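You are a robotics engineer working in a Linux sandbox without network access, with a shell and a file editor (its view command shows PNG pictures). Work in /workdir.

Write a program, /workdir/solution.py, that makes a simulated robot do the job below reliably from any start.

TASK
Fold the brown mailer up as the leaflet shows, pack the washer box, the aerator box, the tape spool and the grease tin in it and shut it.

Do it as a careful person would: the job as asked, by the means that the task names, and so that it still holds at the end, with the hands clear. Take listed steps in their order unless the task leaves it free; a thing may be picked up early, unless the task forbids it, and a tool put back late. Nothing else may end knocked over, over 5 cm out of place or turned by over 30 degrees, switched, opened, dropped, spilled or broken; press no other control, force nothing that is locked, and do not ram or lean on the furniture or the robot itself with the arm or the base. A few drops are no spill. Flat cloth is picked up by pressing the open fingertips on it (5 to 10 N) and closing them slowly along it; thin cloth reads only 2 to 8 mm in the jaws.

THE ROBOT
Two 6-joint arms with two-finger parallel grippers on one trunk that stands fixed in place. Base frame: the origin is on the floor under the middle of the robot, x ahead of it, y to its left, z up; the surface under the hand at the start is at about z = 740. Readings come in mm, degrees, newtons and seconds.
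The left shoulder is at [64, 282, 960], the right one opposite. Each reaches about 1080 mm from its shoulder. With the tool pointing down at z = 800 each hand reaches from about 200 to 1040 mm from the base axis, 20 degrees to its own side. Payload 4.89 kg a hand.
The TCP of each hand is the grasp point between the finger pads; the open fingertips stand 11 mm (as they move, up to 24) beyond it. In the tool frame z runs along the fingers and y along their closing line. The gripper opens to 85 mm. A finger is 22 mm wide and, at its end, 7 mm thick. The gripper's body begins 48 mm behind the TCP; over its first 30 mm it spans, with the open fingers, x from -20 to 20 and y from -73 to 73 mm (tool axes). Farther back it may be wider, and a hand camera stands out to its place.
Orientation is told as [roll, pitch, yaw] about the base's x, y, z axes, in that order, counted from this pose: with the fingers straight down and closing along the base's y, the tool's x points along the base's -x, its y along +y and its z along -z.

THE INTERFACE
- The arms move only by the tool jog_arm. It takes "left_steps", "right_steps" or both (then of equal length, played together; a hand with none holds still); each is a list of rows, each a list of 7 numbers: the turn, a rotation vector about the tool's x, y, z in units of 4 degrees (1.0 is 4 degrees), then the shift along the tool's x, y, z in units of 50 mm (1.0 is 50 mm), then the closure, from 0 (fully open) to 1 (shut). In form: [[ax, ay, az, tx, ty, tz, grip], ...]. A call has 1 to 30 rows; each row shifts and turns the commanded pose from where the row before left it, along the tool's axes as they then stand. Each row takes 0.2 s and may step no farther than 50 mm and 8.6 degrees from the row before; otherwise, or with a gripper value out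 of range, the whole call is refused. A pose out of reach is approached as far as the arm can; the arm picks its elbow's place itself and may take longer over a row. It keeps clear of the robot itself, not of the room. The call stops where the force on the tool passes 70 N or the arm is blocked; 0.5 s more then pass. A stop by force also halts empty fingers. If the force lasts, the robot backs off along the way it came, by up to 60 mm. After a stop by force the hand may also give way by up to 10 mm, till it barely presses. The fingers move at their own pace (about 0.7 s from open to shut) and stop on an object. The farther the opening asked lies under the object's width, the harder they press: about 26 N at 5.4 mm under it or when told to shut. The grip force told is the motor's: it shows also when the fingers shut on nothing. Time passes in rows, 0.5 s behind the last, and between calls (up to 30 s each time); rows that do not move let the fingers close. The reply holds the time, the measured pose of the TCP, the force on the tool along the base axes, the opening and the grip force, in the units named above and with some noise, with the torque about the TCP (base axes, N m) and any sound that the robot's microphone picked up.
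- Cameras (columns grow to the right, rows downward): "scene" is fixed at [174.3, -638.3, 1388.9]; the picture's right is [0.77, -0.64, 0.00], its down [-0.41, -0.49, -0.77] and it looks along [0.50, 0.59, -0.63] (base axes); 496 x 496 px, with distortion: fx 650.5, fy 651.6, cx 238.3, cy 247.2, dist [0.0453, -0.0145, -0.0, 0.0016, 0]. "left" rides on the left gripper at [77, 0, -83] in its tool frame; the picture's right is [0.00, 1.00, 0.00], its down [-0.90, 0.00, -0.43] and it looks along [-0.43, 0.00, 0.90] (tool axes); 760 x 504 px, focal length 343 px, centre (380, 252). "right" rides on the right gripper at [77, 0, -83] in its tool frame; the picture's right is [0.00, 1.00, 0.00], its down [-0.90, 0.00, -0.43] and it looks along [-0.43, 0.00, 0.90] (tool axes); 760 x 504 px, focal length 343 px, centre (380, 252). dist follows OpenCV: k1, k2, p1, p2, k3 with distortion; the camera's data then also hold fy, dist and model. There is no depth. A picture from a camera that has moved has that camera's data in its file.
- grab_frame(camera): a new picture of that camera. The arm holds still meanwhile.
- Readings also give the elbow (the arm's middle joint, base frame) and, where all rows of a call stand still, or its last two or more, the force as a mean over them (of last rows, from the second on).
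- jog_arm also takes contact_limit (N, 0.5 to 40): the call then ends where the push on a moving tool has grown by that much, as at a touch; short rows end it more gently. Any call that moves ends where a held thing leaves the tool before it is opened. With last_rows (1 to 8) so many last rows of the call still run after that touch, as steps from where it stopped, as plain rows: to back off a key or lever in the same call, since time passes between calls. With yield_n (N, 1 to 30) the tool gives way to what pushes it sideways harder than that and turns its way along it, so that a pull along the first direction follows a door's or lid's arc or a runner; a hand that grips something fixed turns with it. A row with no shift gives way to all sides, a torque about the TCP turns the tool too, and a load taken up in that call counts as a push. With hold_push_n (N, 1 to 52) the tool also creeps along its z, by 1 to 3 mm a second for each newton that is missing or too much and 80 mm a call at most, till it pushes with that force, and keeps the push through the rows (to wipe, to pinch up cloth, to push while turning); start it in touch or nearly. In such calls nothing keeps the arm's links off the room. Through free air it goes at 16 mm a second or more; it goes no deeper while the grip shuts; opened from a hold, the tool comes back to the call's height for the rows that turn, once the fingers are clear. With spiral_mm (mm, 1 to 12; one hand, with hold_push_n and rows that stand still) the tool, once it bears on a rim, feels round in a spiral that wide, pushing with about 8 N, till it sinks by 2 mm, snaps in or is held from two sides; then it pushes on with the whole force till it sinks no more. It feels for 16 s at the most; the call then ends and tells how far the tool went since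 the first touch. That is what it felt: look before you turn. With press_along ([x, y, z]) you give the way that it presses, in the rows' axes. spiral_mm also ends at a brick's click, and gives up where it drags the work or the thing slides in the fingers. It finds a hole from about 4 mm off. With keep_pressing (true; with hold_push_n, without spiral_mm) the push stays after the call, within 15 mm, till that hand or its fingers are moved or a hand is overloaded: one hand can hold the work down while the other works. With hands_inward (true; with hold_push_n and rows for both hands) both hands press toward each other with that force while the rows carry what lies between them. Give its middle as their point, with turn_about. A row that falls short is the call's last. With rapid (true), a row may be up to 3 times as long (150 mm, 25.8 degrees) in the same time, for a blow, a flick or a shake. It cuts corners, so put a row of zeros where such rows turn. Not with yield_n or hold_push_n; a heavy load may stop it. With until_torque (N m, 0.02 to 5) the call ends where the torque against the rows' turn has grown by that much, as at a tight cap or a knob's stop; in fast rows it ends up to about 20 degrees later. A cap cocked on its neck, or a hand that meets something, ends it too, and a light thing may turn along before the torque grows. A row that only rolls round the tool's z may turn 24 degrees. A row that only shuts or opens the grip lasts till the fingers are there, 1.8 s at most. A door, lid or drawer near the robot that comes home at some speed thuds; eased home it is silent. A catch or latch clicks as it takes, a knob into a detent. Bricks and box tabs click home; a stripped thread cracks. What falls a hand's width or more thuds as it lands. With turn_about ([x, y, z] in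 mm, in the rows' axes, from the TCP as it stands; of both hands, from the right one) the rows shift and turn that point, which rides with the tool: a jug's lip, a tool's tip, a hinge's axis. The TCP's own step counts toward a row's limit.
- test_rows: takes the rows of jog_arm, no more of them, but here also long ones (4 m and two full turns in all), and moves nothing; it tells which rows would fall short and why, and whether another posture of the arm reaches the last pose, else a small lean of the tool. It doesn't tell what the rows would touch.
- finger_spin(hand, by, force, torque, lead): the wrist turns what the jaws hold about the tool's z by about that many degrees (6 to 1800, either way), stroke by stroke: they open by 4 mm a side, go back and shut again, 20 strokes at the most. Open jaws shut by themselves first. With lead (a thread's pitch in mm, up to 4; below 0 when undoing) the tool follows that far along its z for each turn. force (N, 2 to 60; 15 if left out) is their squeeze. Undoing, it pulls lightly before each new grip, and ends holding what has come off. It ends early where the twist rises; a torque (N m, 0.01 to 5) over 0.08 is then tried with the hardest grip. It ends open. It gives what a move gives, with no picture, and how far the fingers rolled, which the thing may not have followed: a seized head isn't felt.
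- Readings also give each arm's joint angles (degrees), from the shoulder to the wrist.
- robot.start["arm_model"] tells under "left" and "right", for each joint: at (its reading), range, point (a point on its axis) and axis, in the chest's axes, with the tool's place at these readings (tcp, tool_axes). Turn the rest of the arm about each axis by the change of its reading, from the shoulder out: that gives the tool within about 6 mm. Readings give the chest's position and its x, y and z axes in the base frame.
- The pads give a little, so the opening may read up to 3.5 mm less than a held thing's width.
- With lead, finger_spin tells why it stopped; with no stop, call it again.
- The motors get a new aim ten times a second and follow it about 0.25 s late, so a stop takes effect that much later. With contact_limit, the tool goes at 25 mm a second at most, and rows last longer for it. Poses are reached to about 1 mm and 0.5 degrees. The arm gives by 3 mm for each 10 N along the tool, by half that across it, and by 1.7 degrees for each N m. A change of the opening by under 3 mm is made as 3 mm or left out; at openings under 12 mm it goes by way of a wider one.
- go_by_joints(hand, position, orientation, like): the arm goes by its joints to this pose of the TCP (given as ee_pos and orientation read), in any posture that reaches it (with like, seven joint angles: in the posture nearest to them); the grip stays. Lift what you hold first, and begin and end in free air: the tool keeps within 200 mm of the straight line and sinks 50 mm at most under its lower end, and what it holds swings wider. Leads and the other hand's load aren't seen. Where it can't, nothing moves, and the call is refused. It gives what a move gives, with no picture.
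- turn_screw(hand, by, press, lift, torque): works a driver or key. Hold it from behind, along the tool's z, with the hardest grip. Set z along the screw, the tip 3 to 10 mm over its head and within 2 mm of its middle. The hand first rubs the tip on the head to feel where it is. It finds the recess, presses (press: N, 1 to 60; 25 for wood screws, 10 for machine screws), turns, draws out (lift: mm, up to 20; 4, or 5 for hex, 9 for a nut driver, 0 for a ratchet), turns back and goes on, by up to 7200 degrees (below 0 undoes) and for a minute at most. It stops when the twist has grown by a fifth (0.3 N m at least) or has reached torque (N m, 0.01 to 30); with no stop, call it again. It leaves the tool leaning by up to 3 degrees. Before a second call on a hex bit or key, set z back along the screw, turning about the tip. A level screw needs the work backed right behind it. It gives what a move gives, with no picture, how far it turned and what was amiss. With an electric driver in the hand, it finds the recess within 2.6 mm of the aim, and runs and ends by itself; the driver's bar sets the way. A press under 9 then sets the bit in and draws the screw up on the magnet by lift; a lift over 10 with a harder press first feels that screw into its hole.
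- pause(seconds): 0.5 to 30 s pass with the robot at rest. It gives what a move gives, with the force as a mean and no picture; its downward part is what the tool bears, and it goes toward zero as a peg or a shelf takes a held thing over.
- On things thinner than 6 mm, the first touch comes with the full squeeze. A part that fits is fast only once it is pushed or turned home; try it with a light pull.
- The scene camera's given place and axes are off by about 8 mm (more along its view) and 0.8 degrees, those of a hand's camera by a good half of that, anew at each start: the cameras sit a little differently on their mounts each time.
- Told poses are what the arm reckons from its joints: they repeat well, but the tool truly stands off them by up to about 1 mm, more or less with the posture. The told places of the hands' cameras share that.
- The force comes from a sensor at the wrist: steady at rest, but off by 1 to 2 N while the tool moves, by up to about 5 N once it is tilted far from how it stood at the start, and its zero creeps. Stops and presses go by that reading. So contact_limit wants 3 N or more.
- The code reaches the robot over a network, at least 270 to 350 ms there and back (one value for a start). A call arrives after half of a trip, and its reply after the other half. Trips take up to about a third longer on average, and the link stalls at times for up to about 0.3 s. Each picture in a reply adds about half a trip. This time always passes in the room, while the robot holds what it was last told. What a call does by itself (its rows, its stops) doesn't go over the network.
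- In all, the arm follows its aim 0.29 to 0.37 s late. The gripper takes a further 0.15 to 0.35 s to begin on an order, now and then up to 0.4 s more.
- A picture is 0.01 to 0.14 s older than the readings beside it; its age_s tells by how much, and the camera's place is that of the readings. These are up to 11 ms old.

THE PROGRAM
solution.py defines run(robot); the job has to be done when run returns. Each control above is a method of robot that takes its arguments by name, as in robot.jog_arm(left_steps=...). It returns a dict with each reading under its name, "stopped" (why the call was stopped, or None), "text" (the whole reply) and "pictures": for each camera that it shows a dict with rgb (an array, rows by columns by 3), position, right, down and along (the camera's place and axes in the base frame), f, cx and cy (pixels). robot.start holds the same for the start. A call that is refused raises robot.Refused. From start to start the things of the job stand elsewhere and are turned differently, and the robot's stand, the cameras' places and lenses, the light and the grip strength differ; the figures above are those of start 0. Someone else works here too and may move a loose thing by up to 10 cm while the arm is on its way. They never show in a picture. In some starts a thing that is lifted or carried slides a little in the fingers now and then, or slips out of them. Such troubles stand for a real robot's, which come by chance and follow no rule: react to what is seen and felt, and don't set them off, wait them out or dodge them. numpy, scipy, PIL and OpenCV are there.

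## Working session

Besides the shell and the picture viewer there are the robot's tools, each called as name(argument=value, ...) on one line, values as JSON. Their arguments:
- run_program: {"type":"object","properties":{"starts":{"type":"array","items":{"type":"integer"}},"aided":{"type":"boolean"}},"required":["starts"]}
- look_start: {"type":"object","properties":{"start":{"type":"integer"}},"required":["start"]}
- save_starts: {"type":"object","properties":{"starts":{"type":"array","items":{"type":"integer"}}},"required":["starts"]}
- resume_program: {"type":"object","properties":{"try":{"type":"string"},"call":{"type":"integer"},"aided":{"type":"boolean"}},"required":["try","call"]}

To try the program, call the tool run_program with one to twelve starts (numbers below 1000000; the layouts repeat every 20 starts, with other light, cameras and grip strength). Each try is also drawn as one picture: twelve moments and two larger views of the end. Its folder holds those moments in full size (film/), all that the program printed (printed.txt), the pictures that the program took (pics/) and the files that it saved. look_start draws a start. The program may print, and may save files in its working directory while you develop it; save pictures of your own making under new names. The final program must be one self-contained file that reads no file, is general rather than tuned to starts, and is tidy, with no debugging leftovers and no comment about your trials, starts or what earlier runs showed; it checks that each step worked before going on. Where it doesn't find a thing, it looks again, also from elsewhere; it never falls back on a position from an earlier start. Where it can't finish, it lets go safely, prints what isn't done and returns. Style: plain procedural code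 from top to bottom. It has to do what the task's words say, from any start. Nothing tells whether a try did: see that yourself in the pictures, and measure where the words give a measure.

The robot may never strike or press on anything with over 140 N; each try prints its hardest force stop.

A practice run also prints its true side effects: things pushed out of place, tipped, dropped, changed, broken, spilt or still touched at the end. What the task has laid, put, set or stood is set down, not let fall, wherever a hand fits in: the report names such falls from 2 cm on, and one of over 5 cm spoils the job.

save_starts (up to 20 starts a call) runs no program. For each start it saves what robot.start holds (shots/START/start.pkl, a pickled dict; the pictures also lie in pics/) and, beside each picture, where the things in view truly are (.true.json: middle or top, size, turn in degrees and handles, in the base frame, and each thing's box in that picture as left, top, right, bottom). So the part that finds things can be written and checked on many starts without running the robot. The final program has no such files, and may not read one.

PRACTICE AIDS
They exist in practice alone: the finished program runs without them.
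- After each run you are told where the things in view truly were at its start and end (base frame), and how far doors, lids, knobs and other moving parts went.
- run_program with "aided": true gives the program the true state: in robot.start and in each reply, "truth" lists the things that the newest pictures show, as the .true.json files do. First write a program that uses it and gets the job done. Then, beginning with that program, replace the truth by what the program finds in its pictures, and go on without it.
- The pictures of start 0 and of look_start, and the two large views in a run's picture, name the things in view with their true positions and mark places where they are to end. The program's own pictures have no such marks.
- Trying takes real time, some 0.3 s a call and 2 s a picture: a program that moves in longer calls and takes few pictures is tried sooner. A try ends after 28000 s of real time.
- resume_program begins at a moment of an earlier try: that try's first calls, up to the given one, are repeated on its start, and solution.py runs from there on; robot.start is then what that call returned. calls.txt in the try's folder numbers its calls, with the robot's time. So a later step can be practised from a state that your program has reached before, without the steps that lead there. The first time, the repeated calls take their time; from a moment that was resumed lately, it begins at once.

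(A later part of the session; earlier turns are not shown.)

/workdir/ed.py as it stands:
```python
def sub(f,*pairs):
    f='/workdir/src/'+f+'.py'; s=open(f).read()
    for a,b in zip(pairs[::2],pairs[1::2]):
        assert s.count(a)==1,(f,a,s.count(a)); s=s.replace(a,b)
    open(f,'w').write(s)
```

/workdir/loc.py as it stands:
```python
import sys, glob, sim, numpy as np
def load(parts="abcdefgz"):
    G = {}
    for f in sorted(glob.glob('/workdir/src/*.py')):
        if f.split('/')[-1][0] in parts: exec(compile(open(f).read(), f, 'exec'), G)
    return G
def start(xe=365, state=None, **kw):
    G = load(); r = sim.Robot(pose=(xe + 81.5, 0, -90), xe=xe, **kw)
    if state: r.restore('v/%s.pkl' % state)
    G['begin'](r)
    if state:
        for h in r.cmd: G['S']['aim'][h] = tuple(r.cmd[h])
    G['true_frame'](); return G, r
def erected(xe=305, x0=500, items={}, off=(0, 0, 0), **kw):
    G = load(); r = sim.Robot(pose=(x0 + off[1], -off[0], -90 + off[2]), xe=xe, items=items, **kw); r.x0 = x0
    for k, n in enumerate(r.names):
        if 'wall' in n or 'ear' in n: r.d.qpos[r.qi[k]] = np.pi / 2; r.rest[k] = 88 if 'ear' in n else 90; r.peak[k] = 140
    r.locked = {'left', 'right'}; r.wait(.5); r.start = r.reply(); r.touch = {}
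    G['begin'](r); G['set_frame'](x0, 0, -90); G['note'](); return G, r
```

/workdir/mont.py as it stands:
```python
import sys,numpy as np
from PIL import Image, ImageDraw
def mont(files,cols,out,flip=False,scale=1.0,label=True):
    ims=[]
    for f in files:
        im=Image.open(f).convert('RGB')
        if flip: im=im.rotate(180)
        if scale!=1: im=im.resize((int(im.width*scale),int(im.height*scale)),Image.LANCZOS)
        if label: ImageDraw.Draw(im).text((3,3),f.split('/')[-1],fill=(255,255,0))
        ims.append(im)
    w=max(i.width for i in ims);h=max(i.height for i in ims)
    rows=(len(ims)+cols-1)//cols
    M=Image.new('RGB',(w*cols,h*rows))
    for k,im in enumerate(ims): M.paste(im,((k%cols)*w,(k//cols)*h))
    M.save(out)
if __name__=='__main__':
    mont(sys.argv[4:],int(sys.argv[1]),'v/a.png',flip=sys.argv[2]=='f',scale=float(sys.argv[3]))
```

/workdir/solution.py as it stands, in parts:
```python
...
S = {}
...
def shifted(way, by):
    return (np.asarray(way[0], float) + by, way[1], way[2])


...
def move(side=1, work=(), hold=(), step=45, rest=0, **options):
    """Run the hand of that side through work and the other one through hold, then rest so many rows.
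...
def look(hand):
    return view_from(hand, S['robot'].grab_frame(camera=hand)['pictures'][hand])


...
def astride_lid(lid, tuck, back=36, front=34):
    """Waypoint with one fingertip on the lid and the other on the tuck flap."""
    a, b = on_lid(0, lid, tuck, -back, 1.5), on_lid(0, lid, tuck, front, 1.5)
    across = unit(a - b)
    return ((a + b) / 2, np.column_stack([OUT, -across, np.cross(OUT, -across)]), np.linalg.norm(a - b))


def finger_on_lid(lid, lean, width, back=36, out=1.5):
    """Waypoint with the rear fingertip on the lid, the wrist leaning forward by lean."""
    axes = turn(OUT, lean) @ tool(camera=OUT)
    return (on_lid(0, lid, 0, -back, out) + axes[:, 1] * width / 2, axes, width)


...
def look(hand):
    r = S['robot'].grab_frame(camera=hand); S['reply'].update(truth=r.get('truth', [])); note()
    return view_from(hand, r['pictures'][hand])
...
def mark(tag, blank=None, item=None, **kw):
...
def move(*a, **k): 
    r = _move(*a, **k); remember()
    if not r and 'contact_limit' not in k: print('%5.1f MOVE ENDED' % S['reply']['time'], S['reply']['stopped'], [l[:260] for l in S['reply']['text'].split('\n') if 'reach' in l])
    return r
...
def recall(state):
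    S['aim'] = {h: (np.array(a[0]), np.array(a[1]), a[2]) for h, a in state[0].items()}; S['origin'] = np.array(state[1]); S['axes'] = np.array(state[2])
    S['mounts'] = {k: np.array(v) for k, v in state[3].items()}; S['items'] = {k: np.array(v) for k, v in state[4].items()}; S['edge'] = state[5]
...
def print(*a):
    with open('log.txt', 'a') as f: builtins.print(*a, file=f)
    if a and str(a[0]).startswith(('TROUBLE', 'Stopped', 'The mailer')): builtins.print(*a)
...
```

```bash
cd /workdir; for s in 66 72 77 67; do echo == $s; awk '/steady/{n++} n>=2' runs/038_start$s/log.txt | cut -c1-230; done
```

```text
== 66
757.6 steady   rF[2 -2 11]e4  | -1 -0 y0.7 t0
761.4 swivelled rF[3 -1 8]e4  | -1 -1 y-0.3 t0
768.1 astride  lF[-0 -4 -1]e1 rF[-1 -0 8]e4  | -1 0 y-0.3 t0
769.6 pinched  lF[-2 -4 -0]e1 rF[2 -1 11]e4  | -1 0 y-0.3 t0
774.3 over     lF[0 -5 -0]e1 rF[0 -0 11]e4 L=2 TF=114 | -1 0 y-0.3 t0
776.5 back     lF[-1 -5 -1]e1 rF[1 -0 10]e4 TF=70 | -1 0 y-0.3 t0
779.4 free     lF[-0 -5 -1]e2 rF[1 -0 10]e4  | -0 0 y-0.3 t0
782.6 ready    lF[-0 -3 -0]e1 rF[1 -1 12]e4  | -1 0 y-0.3 t0
787.6 over     lF[-1 -4 2]e1 rF[3 -0 10]e4 LLW=160 L=-3 TF=60 | -0 0 y-0.3 t0
797.2 free     rF[-2 1 8]e3  | -1 0 y-0.3 t0
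810.2 rim      lF[-0 -5 6]e3 rF[-1 0 6]e3 LLW=93 | -0 0 y-0.3 t0
815.5 left     lF[1 -5 8]e3 L=-1 | -0 -1 y-0.3 t0
818.1 ready    lF[1 -5 8]e3  | -0 -1 y-0.3 t0
820.5 30       lF[1 -4 8]e3 rF[-0 2 4]e1 L=27 | -0 -1 y-0.3 t0
823.7 42       lF[0 -7 8]e4 rF[0 0 3]e1 BW=91 L=9 TF=144 | -4 -39 y-3.3 t0
827.5 58       lF[-2 -10 11]e3 rF[3 1 5]e2 L=26 | -4 -39 y-3.3 t0
829.5 66       lF[-2 -9 11]e3 rF[0 1 8]e3 L=43 | -4 -39 y-3.3 t0
832.5 67       lF[-2 -10 12]e3 rF[4 11 14]e9 L=26 TF=108 | -4 -41 y-4.3 t0
839.0 home     lF[-0 -4 0]e0 rF[4 -1 33]e16 LWT=93 L=58 RWT=92 TF=137 | -5 -45 y-3.3 t0
851.8 free     lF[-0 -5 0]e1 L=31 TF=85 | -4 -45 y-2.3 t0
855.5 looked   lF[-0 -5 -0]e0  | -4 -45 y-2.3 t0
863.4 home     lF[-0 -5 -0]e1 rF[13 6 53]e23 FW=91 L=59 TF=104 | -3 -30 y-0.3 t0
876.1 free     lF[-0 -5 -0]e0 L=36 TF=85 | -4 -34 y-0.3 t0
880.0 looked   lF[0 -5 -0]e0  | -4 -34 y-0.3 t0
887.7 home     lF[0 -4 -1]e1 rF[7 -7 34]e14 L=71 TF=93 | -3 -28 y-0.3 t0
900.5 free     lF[-0 -5 -0]e0 L=43 TF=85 | -3 -25 y-0.3 t0
904.3 looked   lF[-0 -5 -0]e0  | -3 -25 y-0.3 t0
Stopped: the lid does not stay shut. Not done: shut the mailer.
== 72
676.0 steady   rF[3 -2 15]e4  | -1 -0 y0.1 t0
679.7 swivelled rF[2 -0 11]e4  | -2 -0 y0.1 t0
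686.2 astride  lF[3 2 -0]e1 rF[1 0 10]e4  | -2 -0 y0.1 t0
687.9 pinched  lF[0 3 -1]e1 rF[1 0 10]e4  | -2 -0 y0.1 t0
692.5 over     lF[3 0 -1]e2 rF[1 0 11]e4 L=2 TF=113 | -2 -0 y0.1 t0
694.6 back     lF[2 2 -1]e2 rF[2 0 12]e4 TF=69 | -2 -0 y0.1 t0
697.5 free     lF[3 1 -0]e2 rF[3 2 11]e4  | -2 -0 y0.1 t0
700.6 ready    lF[2 2 -0]e2 rF[-0 0 12]e4  | -2 -0 y0.1 t0
705.6 over     lF[2 -2 1]e2 rF[0 1 9]e4 LLW=163 L=-3 TF=59 | -2 -0 y0.1 t0
715.2 free     rF[-1 1 9]e4  | -2 -0 y0.1 t0
727.9 rim      lF[2 2 7]e3 rF[-1 1 8]e3 LLW=95 | -2 -0 y0.1 t0
732.9 left     lF[2 2 7]e3 L=0 | -2 -0 y0.1 t0
735.5 ready    lF[3 3 8]e3 rF[-1 3 2]e1  | -2 -0 y0.1 t0
737.8 30       lF[3 2 8]e3 rF[-1 4 3]e1 L=26 | -2 -0 y0.1 t0
742.6 42       lF[2 0 12]e3 L=6 TF=145 | -3 -46 y-0.9 t0
744.7 58       lF[2 0 12]e3 rF[0 -0 5]e2 BW=91 L=24 | -3 -46 y-0.9 t0
746.7 66       lF[2 0 12]e3 rF[-1 -2 6]e4 L=39 | -3 -44 y-0.9 t0
749.6 67       lF[2 1 11]e3 rF[5 7 18]e9 L=25 RWT=92 TF=108 | -3 -44 y-0.9 t0
Stopped: row 1 steps farther than a row can; nothing moved. Not done: shut the mailer.
== 77
769.5 steady   rF[-0 -1 8]e5  | -2 -2 y0.3 t0
773.5 swivelled rF[3 -3 12]e4  | -1 -1 y0.3 t0
780.2 astride  lF[1 -6 1]e1 rF[-0 -0 7]e4 L=0 | -2 -0 y0.3 t0
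782.2 pinched  lF[2 -5 2]e2 rF[1 -1 9]e4 L=2 | -2 -0 y0.3 t0
786.9 over     lF[2 -5 1]e2 rF[0 -1 10]e4 TF=113 | -2 -0 y0.3 t0
789.2 back     lF[3 -5 1]e2 rF[-0 -0 11]e4 TF=69 | -2 -0 y0.3 t0
792.4 free     lF[0 -5 -0]e2 rF[2 -1 13]e4  | -2 -0 y0.3 t0
795.6 ready    lF[0 -5 1]e2 rF[-0 -0 8]e4  | -2 -0 y0.3 t0
800.6 over     lF[2 -5 2]e2 rF[-0 0 8]e4 LLW=161 L=-4 TF=60 | -0 -1 y-0.7 t0
810.4 free     rF[2 -0 4]e3  | -2 -0 y0.3 t0
823.4 rim      lF[1 -5 9]e3 rF[1 -1 5]e3 LLW=93 | -1 -1 y0.3 t0
828.8 left     lF[2 -5 10]e3 rF[-1 -0 -2]e1 L=-1 | -1 -1 y0.3 t0
831.4 ready    lF[2 -5 10]e3  | -1 -1 y0.3 t0
833.9 30       lF[2 -5 10]e3 rF[-1 3 2]e2 L=27 | -1 -1 y0.3 t0
837.8 42       lF[2 -8 10]e4 rF[-1 3 -1]e1 BW=91 L=1 TF=117 | -5 -44 y-2.7 t0
840.0 58       lF[2 -7 8]e4 rF[4 -1 24]e12 L=18 TF=120 | -5 -44 y-2.7 t0
842.0 66       lF[2 -1 11]e3 rF[1 -10 25]e13 L=44 TF=113 | -5 -44 y-2.7 t2
845.2 67       lF[0 -8 10]e4 rF[3 12 19]e12 L=21 RWT=90 TF=98 | -6 -44 y-2.7 t0
852.1 MOVE ENDED stopped in row 4 (right hand): the force on the tool passed its limit at 74 N (the readings are from after the stop); the commanded pose is now the measured one []
852.1 home     lF[1 -5 0]e0 rF[-0 -1 7]e0 L=28 TF=101 | -8 -50 y-2.7 t5 STOP stopped in row 4 (right hand): the force on the tool passed 
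865.1 free     lF[2 -5 0]e0 rF[1 -1 -2]e1 LWT=93 L=12 TF=56 | -3 -63 y-0.7 t0
869.0 looked   lF[1 -5 1]e0 L=15 | -3 -64 y-0.7 t0
876.2 home     lF[1 -5 1]e0 rF[3 0 19]e9 L=74 TF=109 | -3 -33 y-0.7 t0
889.0 free     lF[1 -5 1]e0 rF[-1 -0 -2]e0 L=68 TF=104 | -2 -32 y0.3 t0
892.9 looked   lF[1 -5 1]e0  | -2 -32 y0.3 t0
900.1 home     lF[1 -5 1]e0 rF[4 -3 17]e9 L=80 | -3 -31 y0.3 t0
912.8 free     lF[1 -5 1]e0 rF[0 -0 -2]e1 L=76 TF=101 | -3 -31 y0.3 t0
916.6 looked   lF[1 -5 0]e0  | -3 -31 y0.3 t0
Stopped: the lid does not stay shut. Not done: shut the mailer.
== 67
762.9 steady   lF[-0 1 -0]e3 rF[2 -2 8]e4  | 1 1 y0.3 t0
766.6 swivelled lF[-1 0 -0]e3 rF[2 -0 7]e4  | 0 1 y-0.7 t0
773.2 astride  lF[-3 0 -4]e3 rF[1 -1 9]e4  | 0 1 y-0.7 t0
774.8 pinched  lF[-4 1 -2]e3 rF[2 -1 8]e4  | 0 1 y-0.7 t0
779.4 over     lF[-4 -1 -4]e3 rF[1 0 8]e4 L=2 TF=113 | -0 2 y-0.7 t1
781.6 back     lF[-3 0 -4]e3 rF[-1 -0 8]e4 TF=70 | 0 1 y0.3 t0
784.8 free     lF[-3 -0 -4]e4 rF[1 -0 9]e4  | 0 1 y0.3 t0
788.0 ready    lF[-3 1 -3]e4 rF[-0 -1 7]e4  | -0 2 y0.3 t0
793.0 over     lF[-3 -2 -5]e4 rF[0 0 9]e4 LLW=156 L=-3 TF=59 | -0 2 y-0.7 t0
802.7 free     lF[-1 2 -2]e4 rF[1 -0 9]e4  | 0 1 y-0.7 t0
815.7 rim      lF[-4 0 0]e4 rF[2 -1 8]e4 LLW=91 | 0 1 y-0.7 t0
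822.6 left     lF[-3 -0 0]e4 L=-1 | 1 1 y-0.7 t0
825.4 ready    lF[-3 0 0]e4  | 1 1 y-0.7 t0
827.7 30       lF[-3 -1 0]e4 rF[1 2 5]e3 L=16 TF=57 | 1 -12 y-6.7 t0
831.9 42       lF[-3 -1 1]e4 rF[0 0 3]e2 BW=91 L=6 TF=147 | -2 -45 y-2.7 t0
835.7 58       lF[-5 -3 7]e3 rF[1 1 3]e2 L=25 | -1 -45 y-2.7 t0
837.7 66       lF[-5 -2 7]e3 rF[2 -2 8]e4 L=39 | -0 -44 y-2.7 t0
840.0 67       lF[-5 -2 7]e2 rF[5 7 14]e9 L=25 TF=109 | -1 -43 y-2.7 t0
846.4 home     lF[-3 -1 -4]e0 rF[4 -2 29]e15 L=61 TF=131 | -1 -45 y-1.7 t0
859.1 free     lF[-3 -0 -4]e1 L=32 TF=87 | -0 -44 y-0.7 t0
863.0 looked   lF[-4 -0 -4]e1  | -0 -44 y-0.7 t0
870.8 home     lF[-3 -0 -4]e1 rF[11 4 51]e23 FW=91 L=59 TF=104 | -1 -29 y0.3 t0
883.4 free     lF[-3 -0 -4]e0 FW=90 L=34 TF=87 | -0 -32 y0.3 t0
888.1 looked   lF[-3 -0 -4]e1  | -0 -32 y0.3 t0
895.3 home     lF[-3 -0 -4]e0 rF[4 -1 21]e10 L=76 TF=108 | 1 -32 y0.3 t0
908.1 free     lF[-3 -1 -4]e1 L=46 TF=86 | 1 -32 y0.3 t0
911.9 looked   lF[-3 -0 -4]e1  | 1 -32 y0.3 t0
Stopped: the lid does not stay shut. Not done: shut the mailer.
```

```bash
cd /workdir && for s in 60 69 70 75; do echo == $s; awk '/ rim /{n++} n>=1' runs/038_start$s/log.txt | cut -c1-230; done
```

```text
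== 60
772.3 rim      lF[-0 -1 12]e4 rF[-1 1 6]e3 LLW=94 | -2 0 y-0.4 t0
777.8 left     lF[-1 -1 13]e4 L=-1 | -2 0 y-0.4 t0
780.4 ready    lF[-1 1 10]e4  | -2 0 y-0.4 t0
782.8 30       lF[-1 0 11]e4 rF[0 1 3]e1 L=26 | -2 0 y-0.4 t0
786.5 42       lF[-1 1 11]e4 rF[1 -2 3]e1 L=39 TF=117 | -2 -1 y-0.4 t0
788.7 58       lF[-1 1 11]e4 rF[-2 -1 2]e1 L=55 TF=119 | -2 -1 y-0.4 t0
790.7 66       lF[-0 0 11]e4 rF[-2 -1 3]e1 L=67 | -2 -1 y-0.4 t0
793.0 67       lF[-0 0 11]e4 rF[-0 2 2]e1 TF=104 | -2 -1 y-0.4 t0
798.5 home     rF[2 0 8]e3 L=91 TF=88 | -3 -2 y-0.4 t0
809.9 free      | -3 -2 y-0.4 t0
813.7 looked   BW=91 | -3 -2 y-0.4 t0
The mailer is folded, packed and shut.
== 69
814.3 rim      lF[-2 -1 4]e3 rF[-1 0 7]e3 LLW=96 | -1 1 y0.2 t0
819.8 left     lF[-0 -2 4]e3 L=2 | -1 -0 y0.2 t0
822.4 ready    lF[0 -1 4]e3 rF[-1 -1 4]e1  | -1 -0 y0.2 t0
824.8 30       lF[-1 -1 4]e3 rF[0 1 6]e1 L=26 | -1 -0 y0.2 t0
828.0 42       lF[-1 -0 5]e3 rF[-0 -2 3]e1 L=37 TF=121 | -0 -3 y-1.8 t0
830.2 58       lF[-0 -0 5]e3 rF[-2 -1 1]e2 L=53 TF=123 | -0 -3 y-1.8 t0
832.2 66       lF[-0 -1 5]e3 rF[-4 -0 -1]e1 L=65 | -0 -3 y-1.8 t0
834.6 67       lF[-1 -1 5]e3 TF=105 | -0 -3 y-1.8 t0
840.3 home     rF[0 0 7]e2 L=91 TF=88 | -1 -5 y-1.8 t0
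851.7 free      | -1 -5 y-1.8 t0
855.5 looked   BW=91 | -1 -5 y-1.8 t0
The mailer is folded, packed and shut.
== 70
754.9 rim      lF[-1 -1 5]e3 rF[0 1 8]e4 LLW=95 | -2 -1 y-0.2 t0
759.8 left     lF[-2 -2 6]e3 L=-1 | -2 -1 y-0.2 t0
762.3 ready    lF[-1 -2 6]e3  | -2 -1 y-0.2 t0
764.6 30       lF[-0 -1 6]e3 rF[1 1 2]e1 L=26 | -2 -1 y-0.2 t0
767.7 42       lF[-1 -3 6]e4 rF[-0 1 5]e1 L=32 TF=128 | -2 -10 y-1.2 t0
769.8 58       lF[-1 -3 5]e4 rF[-2 -0 6]e2 L=51 | -2 -10 y-1.2 t0
771.7 66       lF[-1 -3 6]e4 rF[-0 2 5]e1 L=64 TF=130 | -2 -10 y-1.2 t0
774.0 67       lF[-1 -3 6]e3 rF[-0 2 3]e1 TF=105 | -2 -10 y-1.2 t0
779.5 home     lF[-1 -1 -2]e2 rF[0 1 8]e3 L=91 TF=88 | -2 -10 y-1.2 t0
790.9 free     lF[-1 -1 -2]e2  | -2 -10 y-1.2 t0
794.5 looked   lF[-1 -1 -2]e2 BW=91 | -2 -10 y-1.2 t0
The mailer is folded, packed and shut.
== 75
791.5 rim      lF[1 2 10]e3 rF[0 1 8]e4 LLW=95 | -2 1 y-0.0 t0
797.1 left     lF[0 1 11]e3 L=0 | -2 1 y-0.0 t0
799.7 ready    lF[2 1 11]e3  | -2 1 y-0.0 t0
802.2 30       lF[1 2 11]e3 rF[0 2 1]e0 L=26 | -2 0 y-0.0 t0
806.1 42       lF[1 2 11]e3 rF[0 -1 3]e2 L=39 TF=117 | -2 0 y-0.0 t0
808.3 58       lF[1 2 11]e3 rF[-0 -2 3]e1 L=55 | -2 0 y-0.0 t0
810.3 66       lF[1 2 11]e3 rF[-1 -0 2]e1 L=66 | -2 0 y-0.0 t0
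812.8 67       lF[1 1 11]e3 rF[-1 2 1]e1 TF=105 | -2 0 y-0.0 t0
818.5 home     lF[2 1 2]e2 rF[-0 1 6]e2 L=91 TF=88 | -2 0 y-0.0 t0
830.1 free      | -2 0 y-0.0 t0
833.9 looked   lF[1 1 2]e2 BW=91 | -2 0 y-0.0 t0
The mailer is folded, packed and shut.
```

```bash
cd /workdir && cat st.py; for s in 66 72 77 67; do echo == $s; t=$(grep ' left ' runs/038_start$s/log.txt | tail -1 | awk '{print $1}'); echo $t; grep -n "" runs/038_start$s/calls.txt | awk -v t=$t '{print}' | grep -B4 -A5 " ${t%.*}\." | cut -c1-150; done; cat t6.py; ls runs/038_start66 runs/038_start66/film; ls runs/038_start66/pics | tail -8
```

```text
import sys, pickle, glob
d = glob.glob('/workdir/runs/%s*' % sys.argv[1])[0]; call = int(sys.argv[2])
t = [float(l.split()[1]) for l in open(d + '/calls.txt') if int(l.split()[0]) == call][0]
ST = pickle.load(open(d + '/states.pkl', 'rb')); k = max(k for k in ST if k <= t + .11)
print('STATE = ' + repr(ST[k])); print(d, t, k, file=sys.stderr)
== 66
815.5
330:330 805.4 s jog_arm
331:331 810.2 s jog_arm
332:332 811.5 s jog_arm
333:333 813.0 s jog_arm
334:334 815.5 s jog_arm
335:335 818.1 s jog_arm
336:336 820.5 s jog_arm
337:337 823.7 s jog_arm
338:338 825.9 s jog_arm
339:339 827.5 s jog_arm
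== 72
732.9
304:304 723.2 s jog_arm
305:305 727.9 s jog_arm
306:306 729.1 s jog_arm
307:307 730.6 s jog_arm
308:308 732.9 s jog_arm
309:309 735.5 s jog_arm
310:310 737.8 s jog_arm
311:311 741.2 s jog_arm
312:312 742.6 s jog_arm
313:313 744.7 s jog_arm
== 77
828.8
327:327 818.5 s jog_arm
328:328 823.4 s jog_arm
329:329 824.6 s jog_arm
330:330 826.2 s jog_arm
331:331 828.8 s jog_arm
332:332 831.4 s jog_arm
333:333 833.9 s jog_arm
334:334 837.8 s jog_arm
335:335 840.0 s jog_arm
336:336 842.0 s jog_arm
== 67
822.6
326:326 810.9 s jog_arm
327:327 815.7 s jog_arm
328:328 817.8 s jog_arm
329:329 819.3 s jog_arm
330:330 822.6 s jog_arm
331:331 825.4 s jog_arm
332:332 827.7 s jog_arm
333:333 831.9 s jog_arm
334:334 833.6 s jog_arm
335:335 835.7 s jog_arm
import loc, sys, numpy as np
items = {'washer box': (528, 307, -152), 'aerator box': (673, -246, -5), 'tape spool': (653, 342, 0), 'grease tin': (483, -329, 0)}
G, r = loc.erected(items=items); r.restore('v/packed.pkl'); G['begin'](r); G['set_frame'](500, 0, -90)
for h in r.cmd: G['S']['aim'][h] = tuple(r.cmd[h])
S = G['S']; G['VIEW'].update(az=-50, el=20, at=(0, 0, 110), dist=700); G['QUIET'] += []
G['shut_box'](); r.show(6, 'v/b.png')
runs/038_start66:
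calls.txt
film
film.png
log.txt
pics
printed.txt
solution.py
states.pkl

runs/038_start66/film:
00_0s.png
01_50s.png
02_73s.png
03_108s.png
04_157s.png
05_200s.png
06_292s.png
07_367s.png
08_511s.png
09_708s.png
10_788s.png
11_918s.png
379_left.json
379_left.png
400_left.json
400_left.png
408_left.json
408_left.png
415_left.json
415_left.png
```

View /workdir/runs/038_start72/film.png

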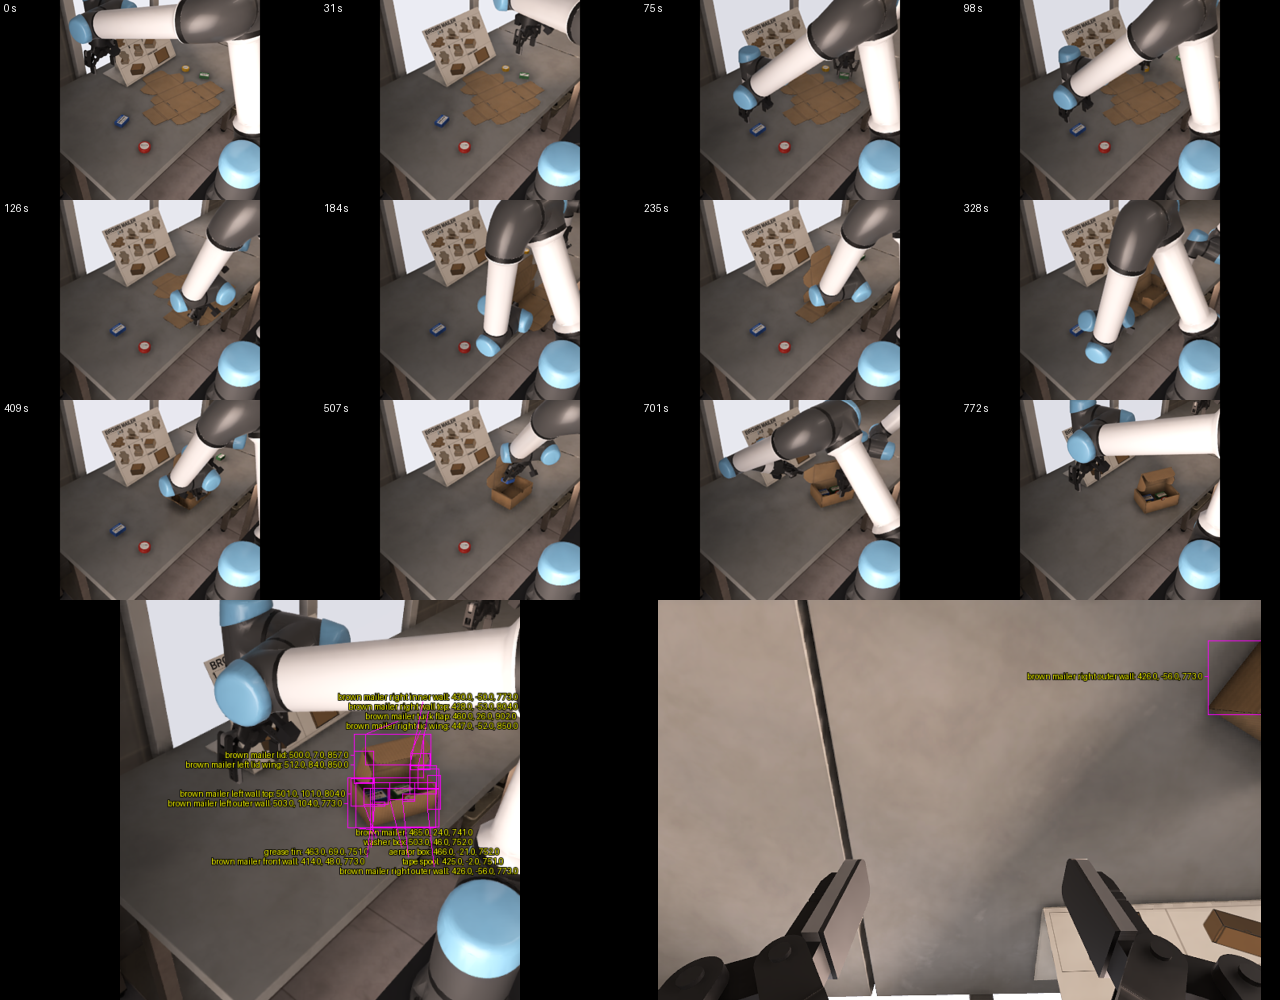

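```bash
cd /workdir && tail -14 runs/038_start72/calls.txt; cat ed.py; python3 - <<'E'
import pickle
ST={}
for s,call in ((66,334),(72,308),(77,331),(67,330)):
    d='/workdir/runs/038_start%d'%s
    t=[float(l.split()[1]) for l in open(d+'/calls.txt') if int(l.split()[0])==call][0]
    A=pickle.load(open(d+'/states.pkl','rb')); k=max(k for k in A if k<=t+.11)
    ST[t]=A[k]
open('states38.py','w').write('ALL = '+repr(ST)+'\n')
E
cat > r9.py <<'E'
def main():
    t = S['reply']['time']; recall(ALL[min(ALL, key=lambda k: abs(k - t))]); side = 1
    mark('start')
    move(side, work=[shifted(finger_on_lid(0, -28, 84, 22, 9), [0, 35, 70]), finger_on_lid(0, -28, 84, 22, 9)]); mark('ready')
    for a in np.linspace(0, 30, 7):
        move(side, work=[finger_on_lid(a, -28, 84, 22 + a / 2.2)], rest=2); mark('a%.0f' % a)
    look('left')
    for a, t in zip(np.linspace(31, 42, 10), np.linspace(62, 119, 10)):
        move(side, work=[astride_lid(a, t)], rest=2); mark('%.0f/%.0f w%.0f/%.0f' % (a, t, S['aim']['right'][2], S['reply']['right_opening']))
        look('left')
E
cat src/[a-z]_*.py states38.py r9.py > solution.py
```

```text
311 741.2 s jog_arm
312 742.6 s jog_arm
313 744.7 s jog_arm
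314 746.7 s jog_arm
315 749.6 s jog_arm
316 751.2 s jog_arm
317 752.7 s jog_arm
318 755.8 s jog_arm
319 758.5 s jog_arm
320 760.4 s jog_arm
321 764.1 s jog_arm
322 765.7 s jog_arm
323 767.6 s jog_arm
324 772.3 s jog_arm
def sub(f,*pairs):
    f='/workdir/src/'+f+'.py'; s=open(f).read()
    for a,b in zip(pairs[::2],pairs[1::2]):
        assert s.count(a)==1,(f,a,s.count(a)); s=s.replace(a,b)
    open(f,'w').write(s)
```

resume_program(try="038_start66", call=334, aided=true)

```text
start 66: the program ran to its end; ended at 853 s after 29 calls; force stops 2, the hardest at 70 N; side effects: parcel lid is still touched; parcel flap is still touched; parcel left roll is still touched; picture: runs/039_start66/film.png
truly, at the start (base frame, mm): brown mailer middle [542.0, 30.0, 741.0], turned 125.0 degrees; washer box middle [525.0, 336.0, 749.0], turned 104.0 degrees; brown mailer inside top [539.0, 27.0, 743.0], turned 125.0 degrees; aerator box middle [424.0, -352.0, 749.0], turned -123.0 degrees; tape spool middle [399.0, 278.0, 748.0], turned -19.0 degrees; grease tin middle [591.0, -259.0, 748.0], turned -134.0 degrees; brown mailer right front ear middle [550.0, 169.0, 741.0], turned to -0.0 degrees (shut 90.0, open 0.0); brown mailer left back ear middle [534.0, -110.0, 741.0], turned to 0.0 degrees (shut 90.0, open 0.0); brown mailer left inner wall middle [650.0, -126.0, 741.0], turned to 0.0 degrees (shut 90.0, open 0.0); brown mailer left wall top middle [630.0, -98.0, 741.0], turned to 0.0 degrees (shut 90.0, open 0.0); brown mailer front wall middle [614.0, 80.0, 741.0], turned to 0.0 degrees (shut 90.0, open 0.0); brown mailer left lid wing middle [456.0, -152.0, 741.0], turned to 0.0 degrees (shut 90.0, open 0.0); brown mailer right outer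 wall middle [474.0, 128.0, 741.0], turned to -0.0 degrees (shut 90.0, open 0.0); brown mailer right wall top middle [454.0, 157.0, 741.0], turned to 0.0 degrees (shut 90.0, open 0.0); brown mailer left outer wall middle [610.0, -69.0, 741.0], turned to -0.0 degrees (shut 90.0, open 0.0); brown mailer right inner wall middle [434.0, 185.0, 741.0], turned to 0.0 degrees (shut 90.0, open 0.0)
truly, at the end (base frame, mm): brown mailer middle [477.0, 15.0, 741.0], turned -115.0 degrees; washer box middle [519.0, 37.0, 752.0], turned 66.0 degrees; brown mailer inside top [481.0, 13.0, 743.0], turned -115.0 degrees; aerator box middle [489.0, -32.0, 752.0], turned -113.0 degrees; tape spool middle [449.0, -13.0, 751.0], turned -43.0 degrees; grease tin middle [476.0, 58.0, 751.0], turned -158.0 degrees; brown mailer tuck flap middle [486.0, 11.0, 882.0], turned to 141.3 degrees (shut 90.0, open 0.0); brown mailer lid middle [511.0, -1.0, 856.0], turned to 17.7 degrees (shut 90.0, open 0.0); brown mailer left wall top middle [512.0, 92.0, 804.0], turned to 93.3 degrees (shut 90.0, open 0.0); brown mailer left lid wing middle [522.0, 78.0, 849.0], turned to 92.7 degrees (shut 90.0, open 0.0); brown mailer left outer wall middle [514.0, 95.0, 773.0], turned to 89.6 degrees (shut 90.0, open 0.0); brown mailer left inner wall middle [511.0, 89.0, 773.0], turned to 86.1 degrees (shut 90.0, open 0.0); brown mailer left front ear middle [484.0, 105.0, 772.0], turned to 89.5 degrees (shut 90.0, open 0.0); brown mailer right lid wing middle [459.0, -60.0, 849.0], turned to 93.1 degrees (shut 90.0, open 0.0); brown mailer right wall top middle [441.0, -62.0, 804.0], turned to 93.0 degrees (shut 90.0, open 0.0); brown mailer back wall middle [528.0, -8.0, 773.0], turned to 91.2 degrees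 (shut 90.0, open 0.0)
truly, parts that move: brown mailer right front ear turns from 90 (shut) to 0 (open) degrees: -0 at the start, -0 to 145.5 on the way, 89.5 at the end; brown mailer left back ear turns from 90 (shut) to 0 (open) degrees: 0 at the start, -27.8 to 148.7 on the way, 89.5 at the end; brown mailer left inner wall turns from 90 (shut) to 0 (open) degrees: 0 at the start, 0 to 109 on the way, 86.1 at the end; brown mailer left wall top turns from 90 (shut) to 0 (open) degrees: 0 at the start, 0 to 99.5 on the way, 93.3 at the end; brown mailer front wall turns from 90 (shut) to 0 (open) degrees: 0 at the start, -3.6 to 129.8 on the way, 89.9 at the end; brown mailer left lid wing turns from 90 (shut) to 0 (open) degrees: 0 at the start, -0.1 to 160.1 on the way, 92.7 at the end; brown mailer right outer wall turns from 90 (shut) to 0 (open) degrees: -0 at the start, -0 to 90.4 on the way, 89.6 at the end; brown mailer right wall top turns from 90 (shut) to 0 (open) degrees: 0 at the start, 0 to 99.3 on the way, 93 at the end
```

```bash
cd /workdir; cat runs/039_start66/log.txt | cut -c1-220; ls runs/039_start66/pics | tail -30
```

```text
815.5 start    lF[1 -5 8]e3 BW=89 FW=90 LBE=90 LFE=90 LIW=86 LLW=93 LOW=90 LWT=93 TF=60 | -0 -1 y-0.3 t0
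818.1 ready    lF[1 -4 7]e3 RLW=93 | -0 -1 y-0.3 t0
819.7 a0       lF[1 -4 8]e3  | -0 -1 y-0.3 t0
821.3 a5       lF[1 -5 8]e3 L=4 | -0 -1 y-0.3 t0
822.9 a10      lF[1 -5 8]e3 rF[2 1 1]e1 L=8 | -0 -1 y-0.3 t0
824.5 a15      lF[1 -4 8]e3 rF[-0 2 2]e1 L=11 | -0 -1 y-0.3 t0
826.1 a20      lF[1 -5 8]e3 rF[1 2 4]e1 L=16 | -0 -1 y-0.3 t0
827.7 a25      lF[1 -5 8]e3 rF[2 2 4]e1 L=21 | -0 -1 y-0.3 t0
829.3 a30      lF[1 -4 8]e3 rF[1 2 4]e1 L=26 | -0 -1 y-0.3 t0
832.2 31/62 w62/66 lF[-1 -7 9]e4 rF[2 6 12]e6 BW=91 L=-2 TF=99 | -2 -30 y-0.3 t0
834.4 32/68 w60/64 lF[-0 -7 8]e4 rF[3 6 13]e7 L=0 TF=102 | -2 -30 y-1.3 t0
836.5 33/75 w57/61 lF[-0 -7 9]e4 rF[2 5 13]e6 L=2 TF=107 | -2 -30 y-1.3 t0
838.6 35/81 w55/59 lF[-1 -7 8]e4 rF[1 5 11]e6 TF=112 | -2 -30 y-1.3 t0
840.7 36/87 w53/56 lF[-1 -8 8]e4 rF[-3 4 9]e5 L=5 TF=117 | -2 -30 y-1.3 t0
843.6 37/94 w50/49 lF[-1 -7 8]e4 rF[0 -1 3]e1 L=14 RWT=93 TF=126 | -2 -30 y-1.3 t0
845.8 38/100 w47/48 lF[-0 -7 9]e4 rF[1 -1 3]e1 TF=129 | -2 -30 y-1.3 t0
848.0 40/106 w44/45 lF[-0 -6 9]e3 rF[1 0 4]e1 TF=132 | -2 -30 y-1.3 t0
850.1 41/113 w41/42 lF[-0 -6 9]e3 rF[1 -1 4]e2 TF=137 | -2 -30 y-1.3 t0
852.2 42/119 w38/38 lF[-1 -6 9]e3 rF[1 -0 4]e1 L=18 TF=141 | -2 -30 y-1.3 t0
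395_left.json
395_left.png
397_left.json
397_left.png
399_left.json
399_left.png
401_left.json
401_left.png
403_left.json
403_left.png
405_left.json
405_left.png
407_left.json
407_left.png
409_left.json
409_left.png
411_left.json
411_left.png
413_left.json
413_left.png
415_left.json
415_left.png
```

```bash
cd /workdir && python3 mont.py 2 4 0.8 runs/039_start66/pics/{395,397,405,415}_left.png; python3 - <<'E'
src=open('/workdir/solution.py').read()
G={}; exec(src,G)
import numpy as np
np.set_printoptions(precision=1,suppress=True)
for w in (G['finger_on_lid'](30,-28,84,22+30/2.2),G['astride_lid'](31,62),G['astride_lid'](42,119)):
    print(w[0],w[2]); print(np.round(w[1],2))
E
```

```text
[  0.  -16.2 148.9] 84
[[ 1.   0.   0. ]
 [ 0.  -0.9 -0.5]
 [ 0.   0.5 -0.9]]
[  0.   -7.  143.2] 61.555444585899124
[[ 1.  -0.   0. ]
 [ 0.  -0.9 -0.5]
 [ 0.   0.5 -0.9]]
[  0.  -10.4 117.2] 38.15151152218413
[[ 1.  -0.   0. ]
 [ 0.  -1.   0.1]
 [ 0.  -0.1 -1. ]]
```

View /workdir/v/a.png

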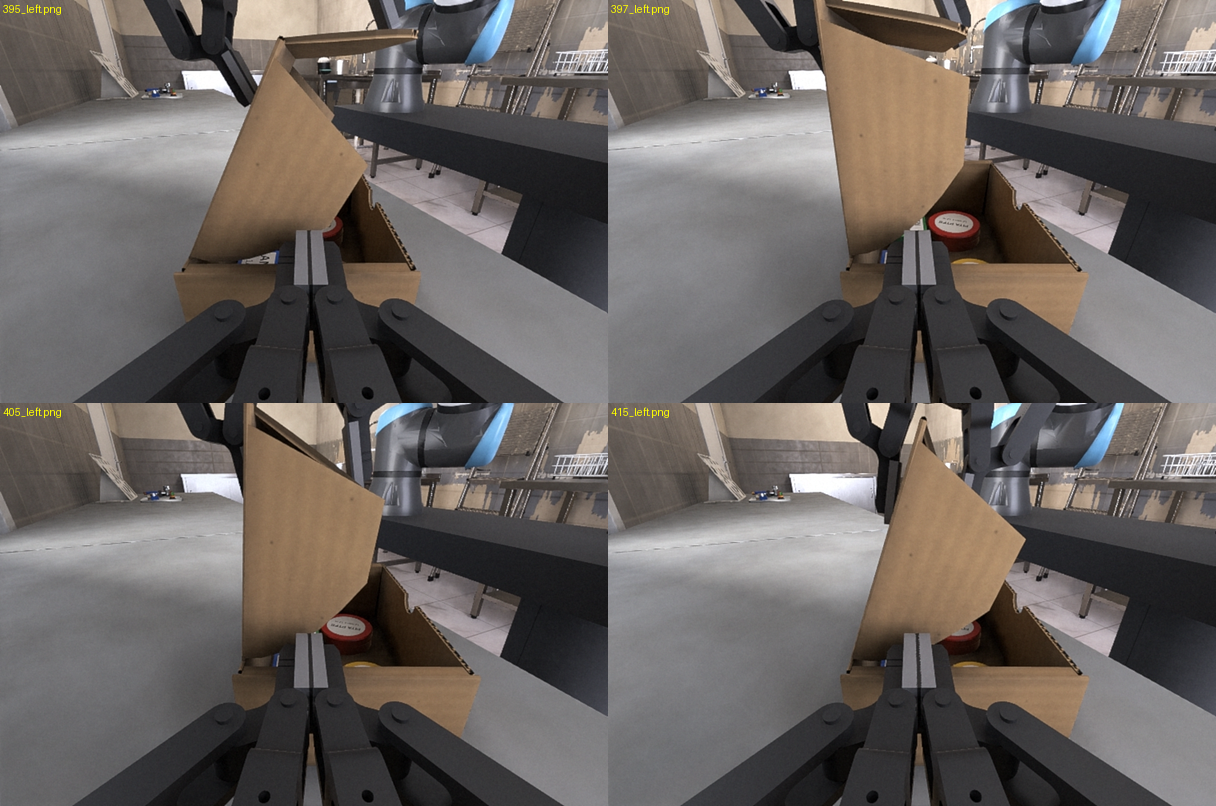

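```bash
cd /workdir && cp -r src src_v3 && python3 - <<'E'
from ed import sub
sub('a_motion','import re\n','',
"""        first = min(count - 1, first + max(0, int(re.search(r'row (\\d+)', stop).group(1)) - 2))
        for hand in wanted:
            paths.setdefault(hand, [wanted[hand]])
""","""        for hand in wanted:
            paths.setdefault(hand, [wanted[hand]])
        first = min(range(first, min(first + 30, count)),
                    key=lambda index: sum(apart(S['aim'][hand], path[min(index, len(path) - 1)]) for hand, path in paths.items()))
""",
"""def move(side=1""","""def apart(a, b):
    \"\"\"How far two TCP poses lie from each other, in longest rows.\"\"\"
    return np.linalg.norm(a[0] - b[0]) / 50 + np.degrees(Rotation.from_matrix(a[1].T @ b[1]).magnitude()) / 8.6


def move(side=1""")
E
cat kin2.py; sed -n 1,60p loc.py; grep -n "def \|class " sim.py arm.py
```

```text
from kin import *
import warnings; warnings.simplefilter('ignore')
for xe in (330,430,530):
    print('xe',xe); G,r=setup(); S=G['S']; S['edge']=xe
    G['look']=lambda h:G['mark']('look'); G['refit']=lambda *a:True; G['shows_card']=lambda *a:a[-1]==64; G['in_box']=lambda *a:True; G['note_item']=lambda *a:True
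    G['holding']=lambda *a:True; ro=G['roll_side_wall']; G['roll_side_wall']=lambda s:ro(s)*0+1
    S['items']={n:np.array(p) for n,p in zip(G['ITEMS'],((600,410,90),(600,-410,90),(700,410,0),(700,-410,0)))}
    G['look_with_both'](xe+100,0,140,280)
    G["set_frame"](xe+67.5,0,-90)
    G['fold_box'](); G['pack_box'](); G['shut_box'](); print(r.t)
import sys, glob, sim, numpy as np
def load(parts="abcdefgz"):
    G = {}
    for f in sorted(glob.glob('/workdir/src/*.py')):
        if f.split('/')[-1][0] in parts: exec(compile(open(f).read(), f, 'exec'), G)
    return G
def start(xe=365, state=None, **kw):
    G = load(); r = sim.Robot(pose=(xe + 81.5, 0, -90), xe=xe, **kw)
    if state: r.restore('v/%s.pkl' % state)
    G['begin'](r)
    if state:
        for h in r.cmd: G['S']['aim'][h] = tuple(r.cmd[h])
    G['true_frame'](); return G, r
def erected(xe=305, x0=500, items={}, off=(0, 0, 0), **kw):
    G = load(); r = sim.Robot(pose=(x0 + off[1], -off[0], -90 + off[2]), xe=xe, items=items, **kw); r.x0 = x0
    for k, n in enumerate(r.names):
        if 'wall' in n or 'ear' in n: r.d.qpos[r.qi[k]] = np.pi / 2; r.rest[k] = 88 if 'ear' in n else 90; r.peak[k] = 140
    r.locked = {'left', 'right'}; r.wait(.5); r.start = r.reply(); r.touch = {}
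    G['begin'](r); G['set_frame'](x0, 0, -90); G['note'](); return G, r
sim.py:5:def mir(P): return [(-u, v) for u, v in P]
sim.py:6:def flip(P): return [(u, -v) for u, v in P]
sim.py:7:def rect(a, b, c, d): return [(a, c), (b, c), (b, d), (a, d)]
sim.py:26:def f(v, k=1e-3): return ' '.join('%.6f' % (x * k) for x in np.ravel(v))
sim.py:27:def build(pose, xe, items, mu):
sim.py:29:    def geom(n, poly):
sim.py:37:    def body(n):
sim.py:66:def tiplen(w): return float(np.interp(w, [0, 10, 21, 43, 64, 75, 85], [23.7, 24.0, 23.9, 21.9, 17.9, 14.6, 10.7]))
sim.py:67:class Refused(Exception): pass
sim.py:68:class Robot:
sim.py:70:    def __init__(s, pose=(405, 0, -90), xe=365, items={}, mu=(.46, .58), spring=1.0):
sim.py:81:    def aim(s):
sim.py:107:    def tick(s):
sim.py:115:    def wait(s, t):
sim.py:117:    def force(s, h):
sim.py:119:    def truth(s):
sim.py:126:    def reply(s, stopped=None):
sim.py:134:    def jog_arm(s, left_steps=None, right_steps=None, contact_limit=None, **kw):
sim.py:157:    def pause(s, seconds): s.wait(seconds); return s.reply()
sim.py:158:    def grab_frame(s, camera): s.wait(.3); return s.reply()
sim.py:159:    def save(s, fn, extra=None):
sim.py:161:    def restore(s, fn):
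sim.py:164:    def contacts(s):
sim.py:166:    def view(s, az=-30, el=25, dist=700, at=(0, 20, 70), size=(300, 260), fov=520, label='', hide=('leaflet',)):
sim.py:195:    def shot(s, label='', **kw): s.film.append(s.view(label=label, **kw))
sim.py:196:    def show(s, cols=5, fn='v/a.png'):
arm.py:4:def rv(a, t):
arm.py:6:def fk(h, q):
arm.py:12:def ik(h, q, p, R):
arm.py:20:def caps(h, q):
arm.py:24:def gap(a, b):
arm.py:27:class Track:
arm.py:28:    def __init__(s): s.q = {h: np.array(M[h]['at'])[J] for h in M}; s.clear()
arm.py:29:    def clear(s): s.own = {h: (1e9, '') for h in M}; s.log = {h: [] for h in M}; s.gap = 1e9; s.low = {h: 1e9 for h in M}; s.near = {h: 1e9 for h in M}; s.err = 0
arm.py:30:    def step(s, cmd):
arm.py:38:    def report(s):
arm.py:44:def pairs(h, q):
```

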